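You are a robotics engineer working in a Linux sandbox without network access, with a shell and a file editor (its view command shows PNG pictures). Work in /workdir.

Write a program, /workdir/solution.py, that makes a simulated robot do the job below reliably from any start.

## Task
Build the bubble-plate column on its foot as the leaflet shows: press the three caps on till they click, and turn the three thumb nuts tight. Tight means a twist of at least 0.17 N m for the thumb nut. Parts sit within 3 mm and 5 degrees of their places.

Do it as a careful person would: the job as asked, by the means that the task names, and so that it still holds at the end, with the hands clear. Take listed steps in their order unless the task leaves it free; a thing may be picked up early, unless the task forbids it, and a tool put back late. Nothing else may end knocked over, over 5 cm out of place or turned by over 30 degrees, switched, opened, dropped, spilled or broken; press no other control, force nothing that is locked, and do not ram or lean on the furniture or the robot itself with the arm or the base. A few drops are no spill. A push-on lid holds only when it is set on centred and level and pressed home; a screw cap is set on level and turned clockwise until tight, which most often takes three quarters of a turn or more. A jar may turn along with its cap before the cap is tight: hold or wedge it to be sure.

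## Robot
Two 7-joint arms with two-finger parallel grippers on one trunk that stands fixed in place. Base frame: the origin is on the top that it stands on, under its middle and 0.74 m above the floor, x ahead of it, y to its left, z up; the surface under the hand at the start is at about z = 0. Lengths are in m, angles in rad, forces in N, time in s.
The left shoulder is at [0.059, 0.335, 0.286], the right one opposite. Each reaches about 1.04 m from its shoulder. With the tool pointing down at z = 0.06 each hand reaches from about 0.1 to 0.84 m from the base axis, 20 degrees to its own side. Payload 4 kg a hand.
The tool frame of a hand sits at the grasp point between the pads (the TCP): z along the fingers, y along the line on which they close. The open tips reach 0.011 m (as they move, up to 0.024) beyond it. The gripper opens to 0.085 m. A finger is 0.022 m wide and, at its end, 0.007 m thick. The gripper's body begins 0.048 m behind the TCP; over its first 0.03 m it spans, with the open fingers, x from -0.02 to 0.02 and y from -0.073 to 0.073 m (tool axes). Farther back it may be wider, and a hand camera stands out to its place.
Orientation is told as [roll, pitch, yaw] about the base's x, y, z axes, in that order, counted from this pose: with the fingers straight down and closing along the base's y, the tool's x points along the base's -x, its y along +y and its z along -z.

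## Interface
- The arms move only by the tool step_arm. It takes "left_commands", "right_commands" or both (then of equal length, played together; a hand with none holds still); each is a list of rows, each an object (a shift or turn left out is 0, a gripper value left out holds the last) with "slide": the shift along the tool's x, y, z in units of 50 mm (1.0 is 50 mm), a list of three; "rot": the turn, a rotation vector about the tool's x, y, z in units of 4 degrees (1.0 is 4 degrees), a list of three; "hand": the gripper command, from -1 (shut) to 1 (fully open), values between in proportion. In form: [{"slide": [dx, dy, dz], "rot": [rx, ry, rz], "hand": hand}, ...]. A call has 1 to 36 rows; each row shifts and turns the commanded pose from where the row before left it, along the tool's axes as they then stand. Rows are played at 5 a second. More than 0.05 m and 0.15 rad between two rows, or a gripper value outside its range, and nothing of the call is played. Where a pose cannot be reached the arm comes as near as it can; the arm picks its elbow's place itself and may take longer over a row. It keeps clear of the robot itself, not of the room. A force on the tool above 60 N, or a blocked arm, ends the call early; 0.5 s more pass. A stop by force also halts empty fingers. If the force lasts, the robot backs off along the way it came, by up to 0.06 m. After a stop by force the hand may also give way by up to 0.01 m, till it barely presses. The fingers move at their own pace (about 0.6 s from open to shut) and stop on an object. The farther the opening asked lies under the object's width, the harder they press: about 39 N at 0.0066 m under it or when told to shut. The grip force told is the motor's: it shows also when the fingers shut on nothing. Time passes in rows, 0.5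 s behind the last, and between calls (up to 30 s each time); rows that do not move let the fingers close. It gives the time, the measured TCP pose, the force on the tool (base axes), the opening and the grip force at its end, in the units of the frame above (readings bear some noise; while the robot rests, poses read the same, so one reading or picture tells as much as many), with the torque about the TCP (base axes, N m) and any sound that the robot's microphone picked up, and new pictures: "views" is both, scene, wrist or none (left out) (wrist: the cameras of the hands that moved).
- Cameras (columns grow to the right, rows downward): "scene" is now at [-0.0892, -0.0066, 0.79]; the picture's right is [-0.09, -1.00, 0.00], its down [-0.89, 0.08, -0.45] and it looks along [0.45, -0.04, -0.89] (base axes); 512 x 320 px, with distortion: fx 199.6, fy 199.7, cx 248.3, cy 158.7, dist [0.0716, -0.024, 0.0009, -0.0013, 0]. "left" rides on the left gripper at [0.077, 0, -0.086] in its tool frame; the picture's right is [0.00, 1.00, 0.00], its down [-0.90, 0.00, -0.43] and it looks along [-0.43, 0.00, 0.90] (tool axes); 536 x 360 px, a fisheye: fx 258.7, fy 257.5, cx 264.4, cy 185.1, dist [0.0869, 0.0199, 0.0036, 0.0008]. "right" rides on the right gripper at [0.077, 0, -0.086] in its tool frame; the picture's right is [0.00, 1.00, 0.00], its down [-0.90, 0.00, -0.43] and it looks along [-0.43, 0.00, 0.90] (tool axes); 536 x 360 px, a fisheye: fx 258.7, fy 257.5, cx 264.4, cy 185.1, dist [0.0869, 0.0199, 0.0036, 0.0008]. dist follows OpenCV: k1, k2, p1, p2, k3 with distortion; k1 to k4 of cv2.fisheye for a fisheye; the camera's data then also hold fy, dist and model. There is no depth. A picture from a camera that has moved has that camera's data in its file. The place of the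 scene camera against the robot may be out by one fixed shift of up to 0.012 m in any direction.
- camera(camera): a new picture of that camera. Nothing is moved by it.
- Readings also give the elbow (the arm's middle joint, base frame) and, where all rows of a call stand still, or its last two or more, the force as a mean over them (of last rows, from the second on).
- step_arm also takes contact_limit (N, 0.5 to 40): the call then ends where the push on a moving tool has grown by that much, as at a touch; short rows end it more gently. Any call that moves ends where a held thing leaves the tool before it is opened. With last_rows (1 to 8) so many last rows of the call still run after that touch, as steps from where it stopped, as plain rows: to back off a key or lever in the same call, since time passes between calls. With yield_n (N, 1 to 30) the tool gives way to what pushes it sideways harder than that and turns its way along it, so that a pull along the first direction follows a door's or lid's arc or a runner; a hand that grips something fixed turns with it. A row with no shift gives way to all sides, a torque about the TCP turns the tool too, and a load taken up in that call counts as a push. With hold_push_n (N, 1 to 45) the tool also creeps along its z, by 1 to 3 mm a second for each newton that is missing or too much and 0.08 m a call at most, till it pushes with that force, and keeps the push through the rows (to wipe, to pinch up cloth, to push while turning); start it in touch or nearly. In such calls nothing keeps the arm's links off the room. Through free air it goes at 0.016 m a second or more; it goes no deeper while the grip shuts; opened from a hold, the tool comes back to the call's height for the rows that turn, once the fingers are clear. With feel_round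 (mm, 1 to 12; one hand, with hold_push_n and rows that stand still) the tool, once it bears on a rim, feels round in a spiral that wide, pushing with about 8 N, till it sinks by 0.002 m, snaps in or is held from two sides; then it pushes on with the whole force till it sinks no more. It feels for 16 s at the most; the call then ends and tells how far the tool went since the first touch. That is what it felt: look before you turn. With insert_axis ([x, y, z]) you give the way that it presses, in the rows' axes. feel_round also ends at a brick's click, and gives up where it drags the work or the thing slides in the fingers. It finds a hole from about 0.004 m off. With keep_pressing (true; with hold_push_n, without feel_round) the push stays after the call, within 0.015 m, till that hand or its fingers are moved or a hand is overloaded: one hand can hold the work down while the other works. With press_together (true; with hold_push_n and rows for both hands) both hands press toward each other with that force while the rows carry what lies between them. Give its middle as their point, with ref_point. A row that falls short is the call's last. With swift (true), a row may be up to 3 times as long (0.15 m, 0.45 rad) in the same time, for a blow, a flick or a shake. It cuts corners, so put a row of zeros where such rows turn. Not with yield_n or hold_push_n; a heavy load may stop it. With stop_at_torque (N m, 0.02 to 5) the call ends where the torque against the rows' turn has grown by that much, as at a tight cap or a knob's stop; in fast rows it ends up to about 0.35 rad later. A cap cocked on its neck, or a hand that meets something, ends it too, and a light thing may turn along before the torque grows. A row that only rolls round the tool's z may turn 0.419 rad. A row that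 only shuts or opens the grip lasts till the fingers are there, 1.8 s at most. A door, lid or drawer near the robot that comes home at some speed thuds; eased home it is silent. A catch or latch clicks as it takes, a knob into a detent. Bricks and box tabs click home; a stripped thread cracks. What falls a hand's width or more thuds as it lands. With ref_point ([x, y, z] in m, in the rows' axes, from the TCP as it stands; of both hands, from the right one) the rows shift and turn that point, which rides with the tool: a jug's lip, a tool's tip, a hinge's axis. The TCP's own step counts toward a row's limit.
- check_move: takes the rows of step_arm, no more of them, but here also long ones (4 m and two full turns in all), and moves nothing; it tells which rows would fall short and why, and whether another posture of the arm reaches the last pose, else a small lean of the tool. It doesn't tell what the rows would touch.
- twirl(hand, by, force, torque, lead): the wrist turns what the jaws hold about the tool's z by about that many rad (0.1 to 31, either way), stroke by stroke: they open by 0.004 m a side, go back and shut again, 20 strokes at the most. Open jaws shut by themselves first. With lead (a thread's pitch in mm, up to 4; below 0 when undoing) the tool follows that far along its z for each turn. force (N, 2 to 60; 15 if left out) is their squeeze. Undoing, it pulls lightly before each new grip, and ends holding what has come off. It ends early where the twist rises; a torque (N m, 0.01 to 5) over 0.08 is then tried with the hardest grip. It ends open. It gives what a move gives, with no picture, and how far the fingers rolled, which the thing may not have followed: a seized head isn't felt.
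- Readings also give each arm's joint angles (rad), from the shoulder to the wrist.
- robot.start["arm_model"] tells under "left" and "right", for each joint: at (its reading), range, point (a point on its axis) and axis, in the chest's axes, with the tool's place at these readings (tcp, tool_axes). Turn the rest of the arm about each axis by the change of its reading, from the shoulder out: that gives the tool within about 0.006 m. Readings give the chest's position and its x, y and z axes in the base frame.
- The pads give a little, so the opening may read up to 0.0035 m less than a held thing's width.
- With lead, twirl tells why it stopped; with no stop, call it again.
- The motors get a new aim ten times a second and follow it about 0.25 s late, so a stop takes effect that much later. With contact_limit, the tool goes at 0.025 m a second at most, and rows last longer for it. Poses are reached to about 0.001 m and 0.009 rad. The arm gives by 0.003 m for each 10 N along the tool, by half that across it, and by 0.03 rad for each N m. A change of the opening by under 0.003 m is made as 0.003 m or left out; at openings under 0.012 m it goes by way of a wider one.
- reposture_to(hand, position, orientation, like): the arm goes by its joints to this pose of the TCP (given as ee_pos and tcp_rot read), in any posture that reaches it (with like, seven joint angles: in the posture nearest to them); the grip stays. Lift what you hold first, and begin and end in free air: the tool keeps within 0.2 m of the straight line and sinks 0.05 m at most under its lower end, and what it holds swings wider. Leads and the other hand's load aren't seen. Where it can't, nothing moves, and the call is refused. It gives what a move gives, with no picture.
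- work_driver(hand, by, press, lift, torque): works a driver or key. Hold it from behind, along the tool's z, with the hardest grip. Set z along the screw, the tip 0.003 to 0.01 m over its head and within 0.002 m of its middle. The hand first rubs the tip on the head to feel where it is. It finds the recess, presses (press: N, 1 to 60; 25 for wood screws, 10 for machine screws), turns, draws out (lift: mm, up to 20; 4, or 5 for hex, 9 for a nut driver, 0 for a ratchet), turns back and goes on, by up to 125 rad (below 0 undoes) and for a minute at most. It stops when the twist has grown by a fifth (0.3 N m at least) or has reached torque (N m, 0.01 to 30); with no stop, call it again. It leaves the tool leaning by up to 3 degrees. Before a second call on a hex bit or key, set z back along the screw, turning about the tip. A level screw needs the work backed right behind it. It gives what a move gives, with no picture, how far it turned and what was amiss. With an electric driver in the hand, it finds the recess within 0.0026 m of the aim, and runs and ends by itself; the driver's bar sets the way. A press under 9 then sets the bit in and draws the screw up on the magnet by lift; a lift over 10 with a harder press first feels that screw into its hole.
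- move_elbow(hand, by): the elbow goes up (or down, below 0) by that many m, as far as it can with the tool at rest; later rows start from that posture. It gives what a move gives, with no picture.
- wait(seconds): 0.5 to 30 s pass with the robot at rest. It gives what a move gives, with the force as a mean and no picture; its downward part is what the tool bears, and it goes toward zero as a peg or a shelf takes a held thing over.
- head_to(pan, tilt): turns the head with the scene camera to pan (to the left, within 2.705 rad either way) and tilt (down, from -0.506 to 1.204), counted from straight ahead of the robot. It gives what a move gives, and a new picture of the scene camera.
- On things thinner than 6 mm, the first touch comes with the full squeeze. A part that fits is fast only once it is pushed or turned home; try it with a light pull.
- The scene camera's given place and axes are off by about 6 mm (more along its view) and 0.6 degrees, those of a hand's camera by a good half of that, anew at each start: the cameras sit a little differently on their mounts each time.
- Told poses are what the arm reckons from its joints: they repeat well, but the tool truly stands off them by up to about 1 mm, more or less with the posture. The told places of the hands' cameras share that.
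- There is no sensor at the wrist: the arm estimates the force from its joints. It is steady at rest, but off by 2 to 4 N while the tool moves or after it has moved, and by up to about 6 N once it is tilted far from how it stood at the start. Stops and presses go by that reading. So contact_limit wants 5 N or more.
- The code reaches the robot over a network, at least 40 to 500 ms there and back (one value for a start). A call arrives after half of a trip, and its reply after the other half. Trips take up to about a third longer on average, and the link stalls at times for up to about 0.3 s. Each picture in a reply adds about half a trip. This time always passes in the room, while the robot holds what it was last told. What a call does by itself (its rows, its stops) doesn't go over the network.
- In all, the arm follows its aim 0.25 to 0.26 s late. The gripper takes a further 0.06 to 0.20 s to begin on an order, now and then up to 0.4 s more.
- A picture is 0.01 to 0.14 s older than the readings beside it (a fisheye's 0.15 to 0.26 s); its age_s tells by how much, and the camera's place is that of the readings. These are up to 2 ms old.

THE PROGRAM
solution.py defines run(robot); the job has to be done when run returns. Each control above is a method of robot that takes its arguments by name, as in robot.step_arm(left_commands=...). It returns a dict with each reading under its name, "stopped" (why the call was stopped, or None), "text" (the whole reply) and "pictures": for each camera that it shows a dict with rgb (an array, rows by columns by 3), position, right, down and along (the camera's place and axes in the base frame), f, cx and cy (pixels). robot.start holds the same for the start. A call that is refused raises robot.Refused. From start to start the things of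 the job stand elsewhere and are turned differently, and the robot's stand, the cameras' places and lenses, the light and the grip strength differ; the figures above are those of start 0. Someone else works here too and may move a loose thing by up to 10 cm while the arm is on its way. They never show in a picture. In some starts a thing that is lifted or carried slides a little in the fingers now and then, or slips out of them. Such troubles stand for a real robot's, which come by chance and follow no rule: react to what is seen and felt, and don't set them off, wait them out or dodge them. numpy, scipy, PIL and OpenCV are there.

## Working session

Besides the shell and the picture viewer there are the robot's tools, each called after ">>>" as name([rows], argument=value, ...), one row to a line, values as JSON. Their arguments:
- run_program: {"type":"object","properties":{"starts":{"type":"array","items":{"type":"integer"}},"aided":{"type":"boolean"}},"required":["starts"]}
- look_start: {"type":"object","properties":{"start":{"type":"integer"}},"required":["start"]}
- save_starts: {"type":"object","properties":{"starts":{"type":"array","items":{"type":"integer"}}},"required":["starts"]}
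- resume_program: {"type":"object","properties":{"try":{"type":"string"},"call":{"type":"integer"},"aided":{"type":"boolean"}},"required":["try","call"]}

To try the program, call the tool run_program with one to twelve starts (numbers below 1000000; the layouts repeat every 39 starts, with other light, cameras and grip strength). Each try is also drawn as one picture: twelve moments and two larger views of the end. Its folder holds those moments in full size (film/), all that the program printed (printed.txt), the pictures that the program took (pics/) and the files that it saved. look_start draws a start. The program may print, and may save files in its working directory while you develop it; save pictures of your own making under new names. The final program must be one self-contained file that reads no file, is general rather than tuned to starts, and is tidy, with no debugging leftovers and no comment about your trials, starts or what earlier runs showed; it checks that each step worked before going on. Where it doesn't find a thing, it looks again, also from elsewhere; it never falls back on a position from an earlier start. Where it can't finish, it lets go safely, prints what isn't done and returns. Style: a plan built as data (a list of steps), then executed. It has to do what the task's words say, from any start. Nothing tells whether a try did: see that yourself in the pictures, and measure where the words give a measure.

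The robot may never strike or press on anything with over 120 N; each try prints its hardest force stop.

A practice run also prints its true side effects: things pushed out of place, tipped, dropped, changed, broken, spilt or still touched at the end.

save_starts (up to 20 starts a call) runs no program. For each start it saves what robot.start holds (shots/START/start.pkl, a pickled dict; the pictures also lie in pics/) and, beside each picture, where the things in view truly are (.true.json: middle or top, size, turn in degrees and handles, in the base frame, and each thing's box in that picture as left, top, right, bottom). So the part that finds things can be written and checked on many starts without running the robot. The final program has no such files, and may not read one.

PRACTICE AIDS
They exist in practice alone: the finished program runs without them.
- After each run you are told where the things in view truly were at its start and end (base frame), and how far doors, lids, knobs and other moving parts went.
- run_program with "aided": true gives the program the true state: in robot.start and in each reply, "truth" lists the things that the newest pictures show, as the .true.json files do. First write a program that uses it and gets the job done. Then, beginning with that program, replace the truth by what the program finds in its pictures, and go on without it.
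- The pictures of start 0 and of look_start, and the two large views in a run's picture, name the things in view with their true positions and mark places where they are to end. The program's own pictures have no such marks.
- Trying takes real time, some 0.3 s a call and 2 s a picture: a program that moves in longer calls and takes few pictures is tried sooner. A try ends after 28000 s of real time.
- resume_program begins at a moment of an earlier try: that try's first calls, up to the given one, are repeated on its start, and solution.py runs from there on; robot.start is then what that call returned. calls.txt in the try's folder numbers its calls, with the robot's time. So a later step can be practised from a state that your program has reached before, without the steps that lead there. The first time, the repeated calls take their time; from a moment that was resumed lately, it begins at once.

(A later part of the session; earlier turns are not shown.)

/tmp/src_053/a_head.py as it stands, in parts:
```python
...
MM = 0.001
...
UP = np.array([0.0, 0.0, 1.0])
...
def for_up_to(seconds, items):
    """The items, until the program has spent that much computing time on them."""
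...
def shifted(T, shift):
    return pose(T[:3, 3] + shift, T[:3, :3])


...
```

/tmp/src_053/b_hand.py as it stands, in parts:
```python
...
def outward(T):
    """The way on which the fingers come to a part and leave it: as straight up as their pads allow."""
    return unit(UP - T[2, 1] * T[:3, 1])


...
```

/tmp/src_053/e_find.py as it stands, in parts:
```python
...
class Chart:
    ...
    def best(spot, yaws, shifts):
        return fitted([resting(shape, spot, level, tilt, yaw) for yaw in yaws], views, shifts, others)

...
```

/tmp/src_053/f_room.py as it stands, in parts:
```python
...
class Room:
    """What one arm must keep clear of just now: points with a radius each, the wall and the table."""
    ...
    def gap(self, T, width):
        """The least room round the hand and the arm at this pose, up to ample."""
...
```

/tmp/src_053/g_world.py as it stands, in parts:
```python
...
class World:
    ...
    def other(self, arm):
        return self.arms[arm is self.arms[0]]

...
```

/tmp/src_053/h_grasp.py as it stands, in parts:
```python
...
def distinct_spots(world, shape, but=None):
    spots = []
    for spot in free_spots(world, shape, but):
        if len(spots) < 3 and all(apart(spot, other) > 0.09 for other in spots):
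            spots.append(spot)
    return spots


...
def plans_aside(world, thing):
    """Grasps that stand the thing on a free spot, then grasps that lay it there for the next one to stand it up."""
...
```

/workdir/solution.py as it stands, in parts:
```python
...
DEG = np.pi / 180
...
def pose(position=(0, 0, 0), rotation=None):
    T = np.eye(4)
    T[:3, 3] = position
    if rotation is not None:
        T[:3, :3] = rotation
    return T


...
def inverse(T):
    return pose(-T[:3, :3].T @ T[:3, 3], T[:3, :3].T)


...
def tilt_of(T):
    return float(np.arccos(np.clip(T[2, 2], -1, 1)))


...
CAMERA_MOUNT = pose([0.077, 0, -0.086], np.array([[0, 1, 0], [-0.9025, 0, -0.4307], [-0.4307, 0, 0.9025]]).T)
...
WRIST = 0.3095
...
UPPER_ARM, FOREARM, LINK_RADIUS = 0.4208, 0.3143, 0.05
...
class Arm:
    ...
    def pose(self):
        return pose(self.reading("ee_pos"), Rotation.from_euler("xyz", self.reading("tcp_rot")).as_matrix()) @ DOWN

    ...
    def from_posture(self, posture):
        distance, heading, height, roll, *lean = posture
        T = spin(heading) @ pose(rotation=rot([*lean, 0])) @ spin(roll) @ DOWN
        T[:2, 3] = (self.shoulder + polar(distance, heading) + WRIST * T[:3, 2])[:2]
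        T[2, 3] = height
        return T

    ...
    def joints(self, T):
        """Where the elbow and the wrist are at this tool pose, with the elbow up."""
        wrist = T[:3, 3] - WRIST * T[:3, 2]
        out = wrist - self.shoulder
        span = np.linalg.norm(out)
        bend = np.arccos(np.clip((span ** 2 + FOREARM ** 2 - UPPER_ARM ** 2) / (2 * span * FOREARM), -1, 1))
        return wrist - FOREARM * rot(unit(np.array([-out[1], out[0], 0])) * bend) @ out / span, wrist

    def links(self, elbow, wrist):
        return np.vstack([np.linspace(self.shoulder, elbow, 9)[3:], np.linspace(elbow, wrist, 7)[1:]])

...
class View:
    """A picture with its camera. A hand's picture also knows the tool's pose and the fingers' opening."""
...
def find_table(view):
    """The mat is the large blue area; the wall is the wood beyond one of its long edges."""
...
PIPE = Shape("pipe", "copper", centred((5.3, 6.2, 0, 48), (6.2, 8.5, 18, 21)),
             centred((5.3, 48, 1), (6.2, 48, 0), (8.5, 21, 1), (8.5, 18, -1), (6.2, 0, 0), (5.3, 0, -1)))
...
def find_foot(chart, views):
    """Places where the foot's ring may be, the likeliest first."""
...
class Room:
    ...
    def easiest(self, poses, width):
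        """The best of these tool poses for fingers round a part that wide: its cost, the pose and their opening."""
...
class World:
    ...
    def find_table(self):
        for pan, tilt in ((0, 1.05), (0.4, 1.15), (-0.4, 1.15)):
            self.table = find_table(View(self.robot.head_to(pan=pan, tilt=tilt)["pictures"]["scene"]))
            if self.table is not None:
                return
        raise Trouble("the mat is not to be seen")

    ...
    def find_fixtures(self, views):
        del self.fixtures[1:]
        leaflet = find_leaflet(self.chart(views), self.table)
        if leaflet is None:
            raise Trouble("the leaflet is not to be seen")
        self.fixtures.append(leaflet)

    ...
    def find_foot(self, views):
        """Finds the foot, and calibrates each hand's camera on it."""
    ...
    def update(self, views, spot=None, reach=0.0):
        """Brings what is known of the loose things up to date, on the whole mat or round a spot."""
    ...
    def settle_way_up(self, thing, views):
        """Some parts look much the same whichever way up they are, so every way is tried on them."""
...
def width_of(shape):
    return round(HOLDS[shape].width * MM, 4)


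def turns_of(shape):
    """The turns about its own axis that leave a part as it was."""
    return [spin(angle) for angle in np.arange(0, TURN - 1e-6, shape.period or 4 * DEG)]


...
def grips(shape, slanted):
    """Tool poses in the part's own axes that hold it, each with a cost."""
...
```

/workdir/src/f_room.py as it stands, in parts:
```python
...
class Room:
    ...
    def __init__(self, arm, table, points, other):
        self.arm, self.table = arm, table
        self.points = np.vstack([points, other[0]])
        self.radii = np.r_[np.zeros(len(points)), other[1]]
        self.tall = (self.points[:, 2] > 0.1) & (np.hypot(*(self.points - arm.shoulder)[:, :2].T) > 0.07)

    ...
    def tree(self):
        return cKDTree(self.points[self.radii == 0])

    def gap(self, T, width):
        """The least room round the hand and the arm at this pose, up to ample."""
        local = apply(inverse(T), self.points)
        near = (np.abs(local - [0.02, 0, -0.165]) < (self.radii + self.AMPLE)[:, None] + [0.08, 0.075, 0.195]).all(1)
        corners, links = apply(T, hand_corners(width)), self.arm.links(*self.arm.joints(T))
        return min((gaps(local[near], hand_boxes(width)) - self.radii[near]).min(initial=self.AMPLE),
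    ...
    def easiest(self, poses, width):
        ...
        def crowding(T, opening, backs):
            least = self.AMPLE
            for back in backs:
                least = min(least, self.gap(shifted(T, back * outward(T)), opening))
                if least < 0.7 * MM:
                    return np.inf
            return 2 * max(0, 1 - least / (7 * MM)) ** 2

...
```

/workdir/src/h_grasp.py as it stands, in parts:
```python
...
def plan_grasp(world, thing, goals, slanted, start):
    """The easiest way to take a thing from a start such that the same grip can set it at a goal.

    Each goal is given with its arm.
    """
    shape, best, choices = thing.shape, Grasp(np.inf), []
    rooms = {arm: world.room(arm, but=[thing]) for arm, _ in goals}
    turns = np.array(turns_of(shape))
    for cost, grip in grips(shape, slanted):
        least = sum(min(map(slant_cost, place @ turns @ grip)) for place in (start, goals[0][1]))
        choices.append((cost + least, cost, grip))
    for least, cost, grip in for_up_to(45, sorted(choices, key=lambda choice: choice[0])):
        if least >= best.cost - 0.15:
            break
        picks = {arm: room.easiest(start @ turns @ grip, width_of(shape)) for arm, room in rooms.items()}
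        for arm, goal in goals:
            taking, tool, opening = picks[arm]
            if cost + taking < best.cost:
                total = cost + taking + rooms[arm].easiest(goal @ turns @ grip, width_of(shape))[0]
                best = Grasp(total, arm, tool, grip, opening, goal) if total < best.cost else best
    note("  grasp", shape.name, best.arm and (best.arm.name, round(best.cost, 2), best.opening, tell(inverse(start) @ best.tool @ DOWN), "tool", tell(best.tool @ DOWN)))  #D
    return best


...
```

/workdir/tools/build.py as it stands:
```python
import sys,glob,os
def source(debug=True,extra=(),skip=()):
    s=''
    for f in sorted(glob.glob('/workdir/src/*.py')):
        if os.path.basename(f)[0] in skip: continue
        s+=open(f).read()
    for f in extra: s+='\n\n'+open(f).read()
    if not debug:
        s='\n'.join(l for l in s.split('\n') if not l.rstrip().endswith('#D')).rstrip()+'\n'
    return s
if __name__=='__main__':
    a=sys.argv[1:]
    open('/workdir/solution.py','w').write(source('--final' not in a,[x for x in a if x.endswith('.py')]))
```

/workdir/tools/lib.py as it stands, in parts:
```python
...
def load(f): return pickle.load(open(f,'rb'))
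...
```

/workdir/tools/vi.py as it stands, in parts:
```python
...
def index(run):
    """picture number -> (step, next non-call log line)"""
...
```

```bash
cd /workdir; sed -n 175,214p solution.py; cat > /tmp/replay.py <<'E'
import sys; sys.path.insert(0,'/workdir/tools')
from lib import *
import json
start=load('/workdir/shots/1097/start.pkl')
class R:
    Refused=KeyError
    def __init__(s): s.start=start
    def wait(s,**k): return {}
w=World(R()); A={a.name:a for a in w.arms}
def view(f):
    d=json.load(open(f[:-3]+'json')); d['rgb']=cv2.imread(f)[...,::-1].copy()
    n=f.split('_')[-1][:-4]
    if n=='scene': return View(d)
    Rm=np.array([d[a] for a in('right','down','along')]).T; u,_,vt=np.linalg.svd(Rm)
    return View(d,A[n],pose(d['position'],u@vt)@inverse(CAMERA_MOUNT),0.0851)
P='/workdir/runs/054_start1097/pics/'
fs=sorted(glob.glob(P+'*.png')); num=lambda f:int(os.path.basename(f)[:3])
sel=lambda a,b:[view(f) for f in fs if a<=num(f)<=b and 'scene' not in f]
w.table=find_table(view(P+'001_scene.png'))
views=sel(18,91)
w.find_fixtures(views); print('leaflet',w.fixtures[1].pose[:3,3])
close={'right':sel(96,117),'left':sel(126,143)}
w.circle_foot=lambda arm,foot: close[arm.name]
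w.find_foot(views); print('foot',w.column[0].pose[:3,3],[a.foot is not None for a in w.arms])
w.update(views)
def show():
    for t in w.loose: print(' ',t.shape.name,t.pose[:3,3]*1000,round(tilt_of(t.pose)/DEG,1),round(t.support,2))
show()
pipe=[t for t in w.loose if t.shape is PIPE][0]
vs=sel(156,168); w.update(vs,pipe.middle,0.11); w.settle_way_up(pipe,vs); show()
d=np.hypot(*(w.clutter-w.column[0].pose[:3,3])[:,:2].T); print('clutter near',w.clutter[d<0.1])
pickle.dump(dict(table=w.table,clutter=w.clutter,things=[(t.shape.name,t.pose) for t in w.fixtures+w.column+w.loose],feet=[a.foot for a in w.arms]),open('/tmp/w1097.pkl','wb')) if False else None
for a in w.arms:
    a.parked=True
    T=a.from_posture([0.4,a.side*70*DEG,0.36,np.pi,0,0]); hand=T[:3,3]-np.linspace(0.02,WRIST,7)[:,None]*T[:3,2]; links=a.links(*a.joints(T))
    a.berth=(np.vstack([hand,links]),np.array([0.06,0.1,0.1,0.1,0.06,0.06,0.06]+[LINK_RADIUS+0.025]*len(links)))
np.savez('/tmp/w1097.npz',clutter=w.clutter,names=[t.shape.name for t in w.fixtures+w.column+w.loose],poses=[t.pose for t in w.fixtures+w.column+w.loose],frame=w.table.frame)
for a in w.arms:
    room=w.room(a,but=[pipe])
    for cost,g in grips(PIPE,False):
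        print(a.name,cost,g[:3,3]*1000,room.easiest(pipe.pose@np.array(turns_of(PIPE))@g,width_of(PIPE))[0])
E
time python3 /tmp/replay.py
```

```text
        enter, leave = np.minimum(a, b).max(1), np.maximum(a, b).min(1)
        hit |= (enter < leave) & (enter > 0) & (enter < 1)
    return hit


def grown(boxes, margin):
    return boxes + np.array([[-margin], [margin]])


class Arm:
    """One arm, which keeps count of the pose that it was last told to take."""

    def __init__(self, robot, name, readings):
        self.robot, self.name, self.readings = robot, name, readings
        self.side = 1 if name == "left" else -1
        self.shoulder = np.array([0.06, 0.33 * self.side, 0.286])
        self.aim = self.pose
        self.camera_fix = np.zeros(9)
        self.heard = []
        self.parked, self.berth = False, None
        self.wary = False
        self.foot = None
        self.balked = []
        self.load = self.sighting = None

    def reading(self, key):
        return self.readings[f"{self.name}_{key}"]

    @property
    def pose(self):
        return pose(self.reading("ee_pos"), Rotation.from_euler("xyz", self.reading("tcp_rot")).as_matrix()) @ DOWN

    @property
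    def width(self):
        return round(self.reading("grip_width"), 4)

    @property
    def borne(self):
        return self.reading("contact_force")[2]

leaflet [587. 123.   0.] yaw 0.0 tilt 0.0
leaflet [0.587 0.123 0.   ]
    foot [287. 101.] 1.38 [287. 103.] 1.31 [291.  99.] 1.24 [375. 261.] 0.45 [383. 245.] 0.45
calibrated right 6 3 [290.7 100.    0. ] yaw -0.0 tilt 0.0 0.7 [ 1.1  0.4  3.5  8.7 -0.8  3.4  0.4 -1.9 -2.2]
calibrated left 6 4 [290.4 100.6   0. ] yaw 0.0 tilt 0.0 0.74 [ 0.3  0.4 -6.   3.4 -9.5 -3.2  2.2 -2.8 -1.6]
foot [0.2904 0.1006 0.    ] [True, True]
    large plate [370.1 246.6  13.7] yaw 39.2 tilt 12.4 0.7
  found plate [370.1 246.6  13.7] yaw 39.2 tilt 12.4 0.7
    large flange [409.  -23.8  -0. ] yaw 20.9 tilt 0.4 0.73
  found flange [409.  -23.8  -0. ] yaw 20.9 tilt 0.4 0.73
    large gasket [ 125.2 -161.9    0.3] yaw -0.0 tilt 0.2 0.9
  found gasket [ 125.2 -161.9    0.3] yaw -0.0 tilt 0.2 0.9
    large glass [ 484.2 -180.    -0.2] yaw -0.0 tilt 0.2 0.6
  found glass [ 484.2 -180.    -0.2] yaw -0.0 tilt 0.2 0.6
    blob [  -9. -367.] 21 nut/0/0 0.06 cap/0/0 0.19 pipe/0/0 0.16
    blob [ 337. -214.] 141 nut/0/-0 0.76 cap/0/0 0.12 pipe/0/-0 0.09
    blob [160. -51.] 142 nut/0/0 0.57 cap/0/-0 0.23 pipe/0/-0 0.23
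    blob [229. -18.] 144 nut/0/0 0.82 cap/0/0 0.11 pipe/0/0 0.11
    blob [411.  99.] 94 nut/0/-0 0.11 cap/0/-0 0.71 pipe/0/-0 0.32
    blob [-26. 328.] 152 nut/0/-0 0.07 cap/0/0 0.21 pipe/0/-0 0.15
    blob [154. 361.] 93 nut/0/-1 0.13 cap/0/-0 0.74 pipe/0/-0 0.33
    blob [429. 403.] 97 nut/0/0 0.10 cap/0/-0 0.69 pipe/0/-0 0.38
  found nut [228.6 -17.6   0.1] yaw 0.0 tilt 0.0 0.82
  found nut [ 336.8 -213.5   -0.1] yaw 0.0 tilt 0.0 0.76
  found cap [154.  360.9  -0.3] yaw 0.0 tilt 0.1 0.74
  found cap [411.   98.7  -0.1] yaw 0.0 tilt 0.1 0.71
  found cap [428.5 402.1  -0.5] yaw -0.0 tilt 0.1 0.69
  found nut [160.  -50.4   0.2] yaw 0.0 tilt 0.0 0.57
    blob [ -40. -352.] 391 pipe/0/0 0.24
    blob [  -9. -367.] 21 pipe/0/0 0.16 pipe/180/48 0.17 pipe/95/11 0.19
    blob [292. 248.] 521 pipe/0/6 0.32
    blob [-26. 328.] 152 pipe/0/-0 0.15 pipe/180/48 0.13 pipe/94/10 0.22
    blob [331. 420.] 774 pipe/0/0 0.16
    blob [290. 101.] 613 pipe/0/8 0.49
  found pipe [299.4  83.3   7.9] yaw -0.0 tilt 0.1 0.49
  plate [370.0963 246.565   13.7402] 12.4 0.7
  flange [408.9684 -23.7694  -0.0282] 0.4 0.73
  gasket [ 125.1793 -161.8968    0.2631] 0.2 0.9
  glass [ 484.1527 -180.0375   -0.1784] 0.2 0.6
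  nut [228.6334 -17.6283   0.1165] 0.0 0.82
  nut [ 336.8224 -213.5469   -0.1343] 0.0 0.76
  cap [154.0179 360.9294  -0.3409] 0.1 0.74
  cap [410.9585  98.6508  -0.0851] 0.1 0.71
  cap [428.4749 402.0935  -0.4624] 0.1 0.69
  nut [159.982  -50.3512   0.1627] 0.0 0.57
  pipe [299.4161  83.3102   7.9493] 0.1 0.49
  again nut [228.8 -18.2   0.1] yaw -0.0 tilt 0.1 0.78
  again pipe [298.9  85.    7.9] yaw -0.0 tilt 0.4 0.52
    blob [299.  85.] 49 pipe/0/0 0.43 pipe/180/47 0.44 pipe/95/9 0.34
    blob [299.  85.] 49 pipe/0/7 0.52 pipe/180/56 0.41 pipe/96/19 0.27
  plate [370.0963 246.565   13.7402] 12.4 0.7
  flange [408.9684 -23.7694  -0.0282] 0.4 0.73
  gasket [ 125.1793 -161.8968    0.2631] 0.2 0.9
  glass [ 484.1527 -180.0375   -0.1784] 0.2 0.6
  nut [228.7615 -18.1732   0.0865] 0.1 0.78
  nut [ 336.8224 -213.5469   -0.1343] 0.0 0.76
  cap [154.0179 360.9294  -0.3409] 0.1 0.74
  cap [410.9585  98.6508  -0.0851] 0.1 0.71
  cap [428.4749 402.0935  -0.4624] 0.1 0.69
  nut [159.982  -50.3512   0.1627] 0.0 0.57
  pipe [298.887   84.9863   7.9283] 0.4 0.52
clutter near []
left 0.0 [ 0.      0.     58.4978] inf
left 0.25 [-4.      0.     58.4978] inf
left 0.25 [ 4.      0.     58.4978] inf
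left 1.0 [-8.      0.     58.4978] inf
left 1.0 [ 8.      0.     58.4978] inf
left 0.3 [ 0.      0.     62.4978] inf
left 0.55 [-4.      0.     62.4978] inf
left 0.55 [ 4.      0.     62.4978] inf
left 1.3 [-8.      0.     62.4978] inf
left 1.3 [ 8.      0.     62.4978] inf
left 1.0 [ 0.      0.     66.4978] 1.02465451213977
left 1.25 [-4.      0.     66.4978] 0.8671077831290221
left 1.25 [ 4.      0.     66.4978] 0.8430370544917049
left 2.0 [-8.      0.     66.4978] 0.8703589919969941
left 2.0 [ 8.      0.     66.4978] 0.8567151040690401
right 0.0 [ 0.      0.     58.4978] inf
right 0.25 [-4.      0.     58.4978] inf
right 0.25 [ 4.      0.     58.4978] inf
right 1.0 [-8.      0.     58.4978] inf
right 1.0 [ 8.      0.     58.4978] inf
right 0.3 [ 0.      0.     62.4978] inf
right 0.55 [-4.      0.     62.4978] inf
right 0.55 [ 4.      0.     62.4978] inf
right 1.3 [-8.      0.     62.4978] inf
right 1.3 [ 8.      0.     62.4978] inf
right 1.0 [ 0.      0.     66.4978] 0.9677997508386127
right 1.25 [-4.      0.     66.4978] 0.7962373169897379
right 1.25 [ 4.      0.     66.4978] 0.7834512017316524
right 2.0 [-8.      0.     66.4978] 0.8024224844995267
right 2.0 [ 8.      0.     66.4978] 0.7938350329493248
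real	0m37.236s
user	0m35.548s
sys	0m1.552s
```

```bash
cd /workdir; sed -n 915,1037p solution.py; grep -n "^LEVELS\|^TILTS\|^BEYOND\|^LIKELY\|^SURE\|^RING\|^FOOT\|^PIPE\|STILL_THERE =" -A1 solution.py; sed -n 125,175p runs/054_start1097/calls.txt | tr '\n' ';'; sed -n 262,333p runs/054_start1097/calls.txt | tr '\n' ';'
```

```text
    poses = [thing.pose @ spin(angle) for angle in np.arange(0, thing.shape.period, 2.5 * DEG)]
    return Thing(thing.shape, max(poses, key=lambda T: scan(Thing(thing.shape, T), views, np.zeros((1, 3)), others)[0]))


def credit(thing, views, others=()):
    """The thing's support, marked down where the views show another colour on it."""
    points = apply(thing.pose, 0.9 * thing.shape.skin[::len(thing.shape.skin) // 150 + 1] + 0.1 * thing.shape.middle)
    tints = []
    for view in views:
        pixels = view.project(points)
        seen = view.shows(points, pixels) & (sample(view.rgb, pixels[None])[0].max(1) < GLARE)
        for other in others:
            seen[seen] = ~other.hides(points[seen], view.eye)
        tints.append(sample(view.tint, pixels[None])[0][seen])
    tints = np.vstack([np.zeros((0, 2)), *tints])
    return thing.support * (0.3 + 0.7 * (likeness(np.median(tints, axis=0), thing.shape.colour) if len(tints) else 0.5))


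def resting(shape, spot, level=0.0, tilt=0.0, yaw=0.0):
    """A shape that rests on this level with its middle over the spot, its top tilted toward the yaw."""
    rotation = spin(yaw) @ pose(rotation=rot([0, tilt, 0]))
    skin = apply(rotation, shape.skin)
    return Thing(shape, shifted(rotation, [*(spot - apply(rotation, shape.middle))[:2], level - skin[:, 2].min()]))


def at_other_levels(thing):
    """A small upright part as it would stand on the mat, in the plate's rest or on that rest's rim."""
    small = thing.shape.radius < 0.02 and tilt_of(thing.pose) < 10 * DEG
    rises = [level - thing.pose[2, 3] for level in LEVELS if small]
    return [Thing(thing.shape, shifted(thing.pose, rise * UP)) for rise in rises if abs(rise) > 3 * MM]


def fitted(guesses, views, shifts, others):
    """The best of these guesses after sliding, turning and refining them."""
    rough = sorted((slid(guess, views, shifts, others) for guess in guesses), key=lambda thing: -thing.support)[:3]
    reaches = (5, 3, 2, 1.5) if rough[0].shape.radius > 0.02 else (2, 1.5, 1.5)
    thing = likeliest(refine(thing, views, leeway_of(thing), others, reaches) for thing in rough)
    if thing.shape.period:
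        thing = refine(turned(thing, views[:3], others), views, leeway_of(thing) + TURNING, others, (2.5, 1.5))
    return Thing(thing.shape, thing.pose, credit(thing, views, others))


def leeway_of(thing):
    if thing.shape.radius > 0.05:
        return LEANING
    return RESTING if abs(thing.pose[2, 2]) > 0.98 else RESTING * [1, 1, 3, 10, 10, 1] + TURNING


def around(spot, things):
    return [thing for thing in things
            if apart(thing.pose, spot) < thing.shape.radius + 0.11 and thing.shape is not TRUNK]


def find_foot(chart, views):
    """Places where the foot's ring may be, the likeliest first."""
    found = []
    for blob in chart.blobs(0.046):
        spot = blob.mean(0)
        rings = [slid(Thing(RING, pose(spot)), [view], blob - spot) for view in best_views(views, spot + 0.048 * UP, 3)]
        found += [Thing(RING, ring.pose, ring.support + np.mean([other.support * (apart(other.pose, ring.pose) < 0.012)
                                                                 for other in rings])) for ring in rings]
    found.sort(key=lambda ring: -ring.support)
    return [ring for i, ring in enumerate(found) if all(apart(ring.pose, better.pose) > 0.03 for better in found[:i])]


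def calibrate(arm, foot, views, leeway):
    """Fits the arm's camera and the foot together; the views are from all round, which tells the two apart."""
    equations = [[[1 / leeway, 0, 0, 0, 0], [0, 1 / leeway, 0, 0, 0], [0, 0, 250, 0, 0], [0, 0, 0, 250, 0]]]
    for view in views:
        ring = slid(Thing(RING, foot.pose), [view], disc(0.018, MM))
        seen_off = np.c_[np.eye(2), -view.camera()[:2, :2], (ring.pose - foot.pose)[:2, 3]]
        equations.append(seen_off * 500 * (ring.support > 0.3))
    equations = np.vstack(equations)
    shift = np.linalg.lstsq(equations[:, :4], equations[:, 4])[0]
    arm.camera_fix = arm.camera_fix + np.r_[shift[2:], np.zeros(7)]
    foot = Thing(foot.shape, shifted(foot.pose, [*shift[:2], 0]))
    leeway = np.array([leeway, leeway, 0, 0, 0, 2 * DEG])
    if foot.shape is RING:
        foot = refine(foot, views, leeway, reaches=(6, 4, 2.5), arm=arm)
        foot = turned(Thing(FOOT, foot.pose), views[:3])
    return refine(foot, views, leeway, reaches=(4, 2.5, 1.5, 1.5) * 3, arm=arm)


def find_large(shape, chart, views, things):
    found = []
    for seed in chart.seeds(shape, 3):
        others = around(seed, things)
        guesses = [resting(shape, seed, level) for level in ((0, 0.009, 0.018) if shape is PLATE else (0,))]
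        if shape is PLATE:
            guesses += [Thing(shape, pose(seed + 0.016 * UP, rot(polar(13 * DEG, k * TURN / 8)))) for k in range(8)]
        near = best_views(views, seed + shape.height * UP, 6, others)
        found.append(fitted(guesses, near, disc(0.018, 1.5 * MM), others))
        if found[-1].support < SURE and shape in TILTS:
            found += find_small([shape], seed + disc(0.03, 3 * MM), views, things, any_way_up=True)
        if likeliest(found).support > SURE:
            break
    return found


def find_lying(shape, tilt, spot, level, views, shifts, others):
    """A part that has toppled, its two ends told apart by a closer try each way."""
    def best(spot, yaws, shifts):
        return fitted([resting(shape, spot, level, tilt, yaw) for yaw in yaws], views, shifts, others)

    rough = best(spot, np.arange(0, TURN, 10 * DEG), shifts)
    yaw = np.arctan2(rough.pose[1, 2], rough.pose[0, 2])
    return likeliest(best(rough.middle, end + np.array([-5, 0, 5]) * DEG, disc(5 * MM, MM))
                     for end in (yaw, yaw + np.pi))


def find_small(shapes, blob, views, things, levels=(0.0,), any_way_up=False):
    """Each of these shapes as it would best fit into the blob."""
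    spot = blob.mean(0)
    others = around(spot, things)
    near = best_views(views, spot + (max(levels) + 0.025) * UP, 6, others)
    shifts = (blob[:, None] - spot + [[0, 0, 0], [MM, MM, 0]]).reshape(-1, 3)
    found = [fitted([resting(shape, spot, level) for level in levels], near, shifts, others) for shape in shapes]
    for shape in shapes if any_way_up else ():
        if shape is not GLASS:
            found.append(fitted([resting(shape, spot, levels[0], np.pi)], near, shifts, others))
        found += [find_lying(shape, tilt, spot, levels[0], near[:4], shifts[::2], others) for tilt in TILTS[shape]]
    return found

637:RING_RIMS = centred((33.75, 48, 1), (62.6, 48, 1))
638:RING = Shape("ring", "steel", centred((33.75, 62.6, 41.5, 48)), RING_RIMS)
639:FOOT = Shape("foot", "steel",
640-             centred((33.75, 62.6, 41.5, 48), (33.75, 38, 8, 41.5)) + thrice(ROD_CIRCLE, 0, 0, 2.9, 48, 135),
--
647:PIPE = Shape("pipe", "copper", centred((5.3, 6.2, 0, 48), (6.2, 8.5, 18, 21)),
648-             centred((5.3, 48, 1), (6.2, 48, 0), (8.5, 21, 1), (8.5, 18, -1), (6.2, 0, 0), (5.3, 0, -1)))
--
779:SURE, LIKELY = 0.42, 0.25
780:BEYOND_DOUBT = {CAP: 0.48, NUT: 0.48, GLASS: 0.3}
781:STILL_THERE = {PLATE: 0.3, FLANGE: 0.3}
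782-GLARE = 250
783:LEVELS = (0.0, 6 * MM, 18 * MM)
784:TILTS = {PIPE: [94 * DEG], CAP: [90 * DEG], NUT: [90 * DEG, 46 * DEG], GLASS: [90 * DEG]}
785-GREEN_TO_WARM = {"copper": 0.065, "brass": 0.245, "red": -0.15}
125 219.0 s step_arm;126 220.1 s wait;127 220.9 s step_arm;128 222.0 s wait;129 222.1 s camera;130 223.6 s step_arm;131 229.6 s step_arm;132 230.8 s step_arm;133 231.9 s wait;134 232.1 s camera;135 233.3 s step_arm;136 237.9 s step_arm;137 239.7 s move_elbow;138 240.5 s step_arm;139 241.6 s wait;140 241.7 s camera;141 244.7 s wait;142 275.8 s wait;143 306.9 s wait;144 338.0 s wait;145 341.8 s wait;146 345.5 s wait;147 348.0 s wait;148 350.4 s wait;149 353.1 s wait;150 355.7 s wait;151 357.9 s wait;152 360.5 s wait;153 391.5 s step_arm;154 393.2 s step_arm;155 394.2 s step_arm;156 395.3 s wait;157 395.4 s camera;158 401.0 s step_arm;159 402.1 s wait;160 402.2 s camera;161 407.9 s step_arm;162 409.3 s move_elbow;163 410.4 s wait;164 410.6 s camera;165 412.4 s wait;166 424.2 s step_arm;167 425.2 s step_arm;168 426.3 s wait;169 427.1 s step_arm;170 428.2 s wait;171 435.2 s step_arm;172 436.3 s wait;173 437.1 s step_arm;174 438.2 s wait;175 438.3 s camera;262 670.3 s wait;263 672.2 s wait;264 674.2 s wait;265 676.0 s wait;266 677.9 s wait;267 709.0 s wait;268 710.4 s step_arm;269 711.2 s step_arm;270 712.4 s wait;271 713.2 s step_arm;272 714.3 s wait;273 714.4 s camera;274 715.5 s step_arm;275 719.5 s step_arm;276 720.3 s step_arm;277 721.4 s wait;278 721.5 s camera;279 722.9 s step_arm;280 728.9 s step_arm;281 729.9 s step_arm;282 731.0 s wait;283 731.1 s camera;284 733.5 s wait;285 764.6 s wait;286 795.7 s wait;287 826.9 s wait;288 829.3 s wait;289 832.1 s wait;290 834.2 s wait;291 836.1 s wait;292 838.1 s wait;293 840.1 s wait;294 841.8 s wait;295 843.8 s wait;296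 874.9 s wait;297 876.3 s step_arm;298 877.1 s step_arm;299 878.2 s wait;300 879.1 s step_arm;301 880.2 s wait;302 880.3 s camera;303 881.8 s step_arm;304 887.8 s step_arm;305 888.8 s step_arm;306 889.9 s wait;307 890.0 s camera;308 891.1 s step_arm;309 895.1 s step_arm;310 895.9 s step_arm;311 897.0 s wait;312 897.1 s camera;313 899.4 s wait;314 930.5 s wait;315 961.7 s wait;316 992.8 s wait;317 995.5 s wait;318 998.5 s wait;319 1000.9 s wait;320 1002.8 s wait;321 1004.9 s wait;322 1007.1 s wait;323 1008.9 s wait;324 1010.9 s wait;325 1042.0 s wait;326 1043.5 s step_arm;327 1044.3 s step_arm;328 1045.4 s wait;329 1051.7 s step_arm;330 1053.1 s move_elbow;331 1054.2 s wait;332 1055.0 s step_arm;333 1056.1 s wait;
```

```bash
cd /workdir; python3 - <<'E'
s=open('/tmp/replay.py').read()
a=s.index("vs=sel(156,168)")
s=s[:a]+'''
for a in w.arms:
    a.parked=True
    T=a.from_posture([0.4,a.side*70*DEG,0.36,np.pi,0,0]); hand=T[:3,3]-np.linspace(0.02,WRIST,7)[:,None]*T[:3,2]; links=a.links(*a.joints(T))
    a.berth=(np.vstack([hand,links]),np.array([0.06,0.1,0.1,0.1,0.06,0.06,0.06]+[LINK_RADIUS+0.025]*len(links)))
print('=======')
p0=pipe.pose.copy()
for lo,hi in ((156,168),(284,294),(316,326),(348,358)):
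    vs=sel(lo,hi); pipe.pose=p0.copy(); w.update(vs,pipe.middle,0.11); w.settle_way_up(pipe,vs)
    print('PIPE',pipe.pose[:3,3]*1000,tilt_of(pipe.pose)/DEG,pipe.support)
    d=np.hypot(*(w.clutter-w.column[0].pose[:3,3])[:,:2].T); print('clutter near',w.clutter[d<0.1])
    for dz in (0,-0.5,-1,-1.5,-2):
        print(dz,[round(min(c+w.room(a,but=[pipe]).easiest(shifted(pipe.pose,dz*MM*UP)@np.array(turns_of(PIPE))@g,width_of(PIPE))[0] for c,g in grips(PIPE,False)),2) for a in w.arms])
t=time.time()
spots=distinct_spots(w,PIPE,pipe); print(spots)
for i,g in enumerate(for_up_to(60,plans_aside(w,pipe))):
    print('plan',g.cost,g.arm and g.arm.name,time.time()-t)
    if i>1: break
'''
open('/tmp/replay2.py','w').write(s)
E
time python3 /tmp/replay2.py | sed -n '/=======/,$p'
```

```text
Still running in the background as job /tmp/bash_jobs.1000/5c8b0f7eeaed (pid 11225).
```

```bash
ps -o pid,etime,time,cmd -C python3; cat /tmp/bash_jobs.1000/5c8b0f7eeaed/stdout /tmp/bash_jobs.1000/5c8b0f7eeaed/stderr; nproc; P=$(pgrep -f replay2.py | head -1); kill -INT $P; sleep 2; cat /tmp/bash_jobs.1000/5c8b0f7eeaed/stdout /tmp/bash_jobs.1000/5c8b0f7eeaed/stderr
```

```text
  PID     ELAPSED     TIME CMD
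2
=======
  again nut [228.8 -18.2   0.1] yaw -0.0 tilt 0.1 0.78
  again pipe [298.9  85.    7.9] yaw -0.0 tilt 0.4 0.52
    blob [299.  85.] 49 pipe/0/0 0.43 pipe/180/47 0.44 pipe/95/9 0.34
    blob [299.  85.] 49 pipe/0/7 0.52 pipe/180/56 0.41 pipe/96/19 0.27
PIPE [298.887   84.9863   7.9283] 0.4405121902206814 0.5212622140740444
clutter near []
0 [2.02, 1.97]
-0.5 [2.09, 2.03]
-1 [2.24, 2.18]
-1.5 [2.46, 2.4]
-2 [3.3, 3.22]
  again flange [403.6 -23.3  -0.1] yaw 121.1 tilt 3.1 0.04
  again nut [228.7 -18.2   0.1] yaw 0.0 tilt 0.2 0.73
  again pipe [298.8  85.1   8.1] yaw -0.0 tilt 0.4 0.53
    blob [299.  85.] 49 pipe/0/0 0.44 pipe/180/47 0.46 pipe/94/9 0.36
    blob [299.  85.] 49 pipe/0/8 0.53 pipe/180/56 0.39 pipe/93/18 0.30
PIPE [298.8342  85.076    8.0987] 0.35111596201084944 0.5331884277076723
clutter near []
0 [1.99, 1.93]
-0.5 [2.03, 1.98]
-1 [2.19, 2.13]
-1.5 [2.38, 2.32]
-2 [2.63, 2.57]
  again nut [228.6 -18.3  -0.4] yaw -0.0 tilt 0.3 0.75
  again pipe [299.   84.8   7.7] yaw -0.0 tilt 0.6 0.52
    blob [299.  85.] 49 pipe/0/0 0.43 pipe/180/47 0.46 pipe/99/14 0.35
    blob [299.  85.] 49 pipe/0/7 0.55 pipe/180/56 0.39 pipe/94/19 0.33
PIPE [298.9748  84.8373   7.0675] 0.24068617850574092 0.5496660472374926
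clutter near []
0 [2.32, 2.27]
-0.5 [2.49, 2.43]
-1 [2.67, 2.62]
-1.5 [inf, inf]
-2 [inf, inf]
  again nut [228.8 -18.2  -0. ] yaw -0.0 tilt 0.4 0.7
  again pipe [299.2  85.    8.2] yaw -0.0 tilt 0.6 0.52
    blob [299.  85.] 49 pipe/0/0 0.41 pipe/180/48 0.44 pipe/91/8 0.34
    blob [299.  85.] 49 pipe/1/8 0.52 pipe/180/56 0.38 pipe/98/20 0.31
PIPE [299.2284  84.9883   8.1837] 0.55172760498082 0.5211534456894198
clutter near []
0 [1.9, 1.85]
-0.5 [2.08, 2.03]
-1 [2.26, 2.21]
-1.5 [2.44, 2.39]
-2 [2.64, 2.58]
[array([ 0.38, -0.12,  0.  ]), array([ 0.28, -0.1 ,  0.  ]), array([0.14, 0.02, 0.  ])]
  grasp pipe None
plan inf None 47.240156412124634
Traceback (most recent call last):
  File "/tmp/replay2.py", line 45, in <module>
    for i,g in enumerate(for_up_to(60,plans_aside(w,pipe))):
               ~~~~~~~~~^^^^^^^^^^^^^^^^^^^^^^^^^^^^^^^^^^^
  File "/tmp/sol_11228.py", line 31, in for_up_to
    for item in items:
                ^^^^^
  File "/tmp/sol_11228.py", line 1767, in plans_aside
    yield plan(start, [pose(spot)])
          ~~~~^^^^^^^^^^^^^^^^^^^^^
  File "/tmp/sol_11228.py", line 1757, in plan
    return plan_grasp(world, thing, [(arm, goal) for goal in goals for arm in world.arms], True, start)
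  File "/tmp/sol_11228.py", line 1537, in plan_grasp
    picks = {arm: room.easiest(start @ turns @ grip, width_of(shape)) for arm, room in rooms.items()}
                  ~~~~~~~~~~~~^^^^^^^^^^^^^^^^^^^^^^^^^^^^^^^^^^^^^^^
  File "/tmp/sol_11228.py", line 1110, in easiest
    shut = crowding(T, width, (0,)) if cost < best[0] else np.inf
           ~~~~~~~~^^^^^^^^^^^^^^^^
  File "/tmp/sol_11228.py", line 1103, in crowding
    least = min(least, self.gap(shifted(T, back * outward(T)), opening))
                       ~~~~~~~~^^^^^^^^^^^^^^^^^^^^^^^^^^^^^^^^^^^^^^^^
  File "/tmp/sol_11228.py", line 1066, in gap
    return min((gaps(local[near], hand_boxes(width)) - self.radii[near]).min(initial=self.AMPLE),
                ~~~~^^^^^^^^^^^^^^^^^^^^^^^^^^^^^^^^
  File "/tmp/sol_11228.py", line 165, in gaps
    beyond = np.maximum(boxes[:, 0] - points[:, None], points[:, None] - boxes[:, 1])
KeyboardInterrupt

real	9m46.238s
user	9m2.444s
sys	0m42.999s
```

```bash
cd /workdir; cat tools/ed.py | head -20; grep -n "class Room" src/*.py; grep -n "def plan_grasp" -A26 src/*.py | cut -c1-170
python3 - <<'E'
import glob
def sub(a,b):
    n=0
    for f in sorted(glob.glob('/workdir/src/*.py')):
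        s=open(f).read()
        if a in s:
            assert s.count(a)==1; open(f,'w').write(s.replace(a,b)); n+=1
    assert n==1,(a,n)
sub("        self.arm, self.table = arm, table\n        self.points = np.vstack([points, other[0]])","        self.arm, self.table, self.other = arm, table, other\n        self.points = np.vstack([points, other[0]])")
sub('''        return cKDTree(self.points[self.radii == 0])
''','''        return cKDTree(self.points[self.radii == 0])

    @cached_property
    def sketch(self):
        """The room with only some of its points, which rules out most crowded poses at little cost."""
        return Room(self.arm, self.table, self.points[self.radii == 0][::17], self.other)
''')
sub('''            for back in backs:
                least = min(least, self.gap(shifted(T, back * outward(T)), opening))
''','''            for room, back in itertools.product((self.sketch, self), backs):
                least = min(least, room.gap(shifted(T, back * outward(T)), opening))
''')
sub('''    Each goal is given with its arm.
''','''    Each goal is given with its arm. The few straight grips are tried first, as time may run out on the slanted ones.
''')
sub('''        choices.append((cost + least, cost, grip))
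    for least, cost, grip in for_up_to(45, sorted(choices, key=lambda choice: choice[0])):
        if least >= best.cost - 0.15:
            break
''','''        choices.append((grip[2, 2] > -0.999, cost + least, cost, grip))
    for _, least, cost, grip in for_up_to(45, sorted(choices, key=lambda choice: choice[:2])):
        if least >= best.cost - 0.15:
            continue
''')
s=open('/tmp/replay2.py').read()
a=s.index("p0=pipe.pose.copy()"); b=s.index("t=time.time()")
s=s[:a]+"vs=sel(156,168); w.update(vs,pipe.middle,0.11)\n"+s[b:].replace("if i>1: break","break")
s+='''
for th in w.loose:
    t=time.time(); g=next(plans_aside(w,th)); print('PLAN',th.shape.name,round(g.cost,2),round(time.time()-t,1),flush=True)
'''
open('/tmp/replay3.py','w').write(s)
E
time timeout 110 python3 -u /tmp/replay3.py > /tmp/r3.txt; sed -n '/=======/,$p' /tmp/r3.txt | cut -c1-150
```

```text
def sub(f,a,b):
    f='/workdir/src/'+[x for x in __import__('os').listdir('/workdir/src') if x.startswith(f+'_')][0]
    s=open(f).read(); assert s.count(a)==1,(f,a[:60],s.count(a)); open(f,'w').write(s.replace(a,b))
def cut(f,a,b,new=''):
    f='/workdir/src/'+[x for x in __import__('os').listdir('/workdir/src') if x.startswith(f+'_')][0]
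    s=open(f).read(); assert s.count(a)==1,(f,a[:60],s.count(a)); i=s.index(a); j=s.index(b,i+1) if b else len(s); open(f,'w').write(s[:i]+new+s[j:])
src/f_room.py:5:class Room:
src/h_grasp.py:74:def plan_grasp(world, thing, goals, slanted, start):
src/h_grasp.py-75-    """The easiest way to take a thing from a start such that the same grip can set it at a goal.
src/h_grasp.py-76-
src/h_grasp.py-77-    Each goal is given with its arm.
src/h_grasp.py-78-    """
src/h_grasp.py-79-    shape, best, choices = thing.shape, Grasp(np.inf), []
src/h_grasp.py-80-    rooms = {arm: world.room(arm, but=[thing]) for arm, _ in goals}
src/h_grasp.py-81-    turns = np.array(turns_of(shape))
src/h_grasp.py-82-    for cost, grip in grips(shape, slanted):
src/h_grasp.py-83-        least = sum(min(map(slant_cost, place @ turns @ grip)) for place in (start, goals[0][1]))
src/h_grasp.py-84-        choices.append((cost + least, cost, grip))
src/h_grasp.py-85-    for least, cost, grip in for_up_to(45, sorted(choices, key=lambda choice: choice[0])):
src/h_grasp.py-86-        if least >= best.cost - 0.15:
src/h_grasp.py-87-            break
src/h_grasp.py-88-        picks = {arm: room.easiest(start @ turns @ grip, width_of(shape)) for arm, room in rooms.items()}
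src/h_grasp.py-89-        for arm, goal in goals:
src/h_grasp.py-90-            taking, tool, opening = picks[arm]
src/h_grasp.py-91-            if cost + taking < best.cost:
src/h_grasp.py-92-                total = cost + taking + rooms[arm].easiest(goal @ turns @ grip, width_of(shape))[0]
src/h_grasp.py-93-                best = Grasp(total, arm, tool, grip, opening, goal) if total < best.cost else best
src/h_grasp.py-94-    note("  grasp", shape.name, best.arm and (best.arm.name, round(best.cost, 2), best.opening, tell(inverse(start) @ best.tool @ DOWN), "tool", tell(be
src/h_grasp.py-95-    return best
src/h_grasp.py-96-
src/h_grasp.py-97-
src/h_grasp.py-98-def track(world, thing, views):
src/h_grasp.py-99-    """Fits the thing anew to these views. The last one must still show it in its place."""
src/h_grasp.py-100-    others = around(thing.middle, world.things(thing))
=======
  again nut [228.8 -18.2   0.1] yaw -0.0 tilt 0.1 0.78
  again pipe [298.9  85.    7.9] yaw -0.0 tilt 0.4 0.52
[array([ 0.28, -0.1 ,  0.  ]), array([ 0.38, -0.14,  0.  ]), array([0.14, 0.02, 0.  ])]
  grasp pipe ('left', 2.03, 0.0284, '[-0.   0.  66.5] yaw -148.0 tilt 0.0', 'tool', '[298.7  85.5  74.4] yaw -148.0 tilt 0.4')
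plan 2.034889456890445 left 37.58409643173218
  grasp plate ('left', 0.16, 0.0604, '[-5.1  8.9 31.6] yaw 120.0 tilt 0.0', 'tool', '[367.4 248.8  46.8] yaw 159.2 tilt 12.4')
PLAN plate 0.16 1.1
  grasp flange ('left', 0.01, 0.051, '[ 0.   0.  37.3] yaw 120.0 tilt 0.0', 'tool', '[409.2 -23.9  37.2] yaw 140.9 tilt 0.4')
PLAN flange 0.01 3.6
  grasp gasket ('left', 0.06, 0.0275, '[  7.2 -33.7  26.5] yaw -168.0 tilt 0.0', 'tool', '[ 132.4 -195.6   26.8] yaw -168.0 tilt 0.2')
PLAN gasket 0.06 0.4
  grasp glass ('right', 0.21, 0.0851, '[-0.   0.  64.9] yaw 140.0 tilt 0.0', 'tool', '[ 484.4 -180.2   64.7] yaw 140.0 tilt 0.2')
PLAN glass 0.21 0.9
  grasp nut ('left', 0.11, 0.0398, '[ 0.   0.  29.7] yaw 32.0 tilt 0.0', 'tool', '[228.8 -18.1  29.8] yaw 32.0 tilt 0.1')
PLAN nut 0.11 0.4
  grasp nut ('left', 0.07, 0.0398, '[ 0.   0.  29.7] yaw 24.0 tilt 0.0', 'tool', '[ 336.8 -213.5   29.5] yaw 24.0 tilt 0.0')
PLAN nut 0.07 0.2
  grasp cap ('right', 0.78, 0.0356, '[ 6.3 -5.3 28.4] yaw 140.0 tilt 30.0', 'tool', '[160.3 355.7  28.1] yaw 140.0 tilt 30.1')
PLAN cap 0.78 1.2
  grasp cap ('left', 0.15, 0.0356, '[ 0.   0.  34.4] yaw 124.0 tilt 0.0', 'tool', '[410.9  98.7  34.3] yaw 124.0 tilt 0.1')
PLAN cap 0.15 0.4
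  grasp cap ('left', 0.22, 0.0356, '[ 0.  -0.  34.4] yaw 148.0 tilt 0.0', 'tool', '[428.4 402.1  33.9] yaw 148.0 tilt 0.1')
PLAN cap 0.22 0.2
  grasp nut ('left', 0.09, 0.0398, '[ 0.  -0.  29.7] yaw 20.0 tilt 0.0', 'tool', '[160.  -50.3  29.8] yaw 20.0 tilt 0.0')
PLAN nut 0.09 0.2
  grasp pipe ('left', 2.03, 0.0284, '[-0.   0.  66.5] yaw -148.0 tilt 0.0', 'tool', '[298.7  85.5  74.4] yaw -148.0 tilt 0.4')
PLAN pipe 2.03 34.4
real	1m32.378s
user	1m27.683s
sys	0m4.339s
```

```bash
cd /workdir; python3 tools/build.py --final && diff /tmp/final_053.py solution.py; cp solution.py /tmp/final_055.py; python3 -c "import solution"; awk 'length>120' solution.py | wc -l; grep -n "note(\|#D\|pickle\|open(" solution.py
```

```text
1046c1046
<         self.arm, self.table = arm, table
---
>         self.arm, self.table, self.other = arm, table, other
1054a1055,1059
>     @cached_property
>     def sketch(self):
>         """The room with only some of its points, which rules out most crowded poses at little cost."""
>         return Room(self.arm, self.table, self.points[self.radii == 0][::17], self.other)
> 
1096,1097c1101,1102
<             for back in backs:
<                 least = min(least, self.gap(shifted(T, back * outward(T)), opening))
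---
>             for room, back in itertools.product((self.sketch, self), backs):
>                 least = min(least, room.gap(shifted(T, back * outward(T)), opening))
1515c1520
<     Each goal is given with its arm.
---
>     Each goal is given with its arm. The few straight grips are tried first, as time may run out on the slanted ones.
1522,1523c1527,1528
<         choices.append((cost + least, cost, grip))
<     for least, cost, grip in for_up_to(45, sorted(choices, key=lambda choice: choice[0])):
---
>         choices.append((grip[2, 2] > -0.999, cost + least, cost, grip))
>     for _, least, cost, grip in for_up_to(45, sorted(choices, key=lambda choice: choice[:2])):
1525c1530
<             break
---
>             continue
0
```

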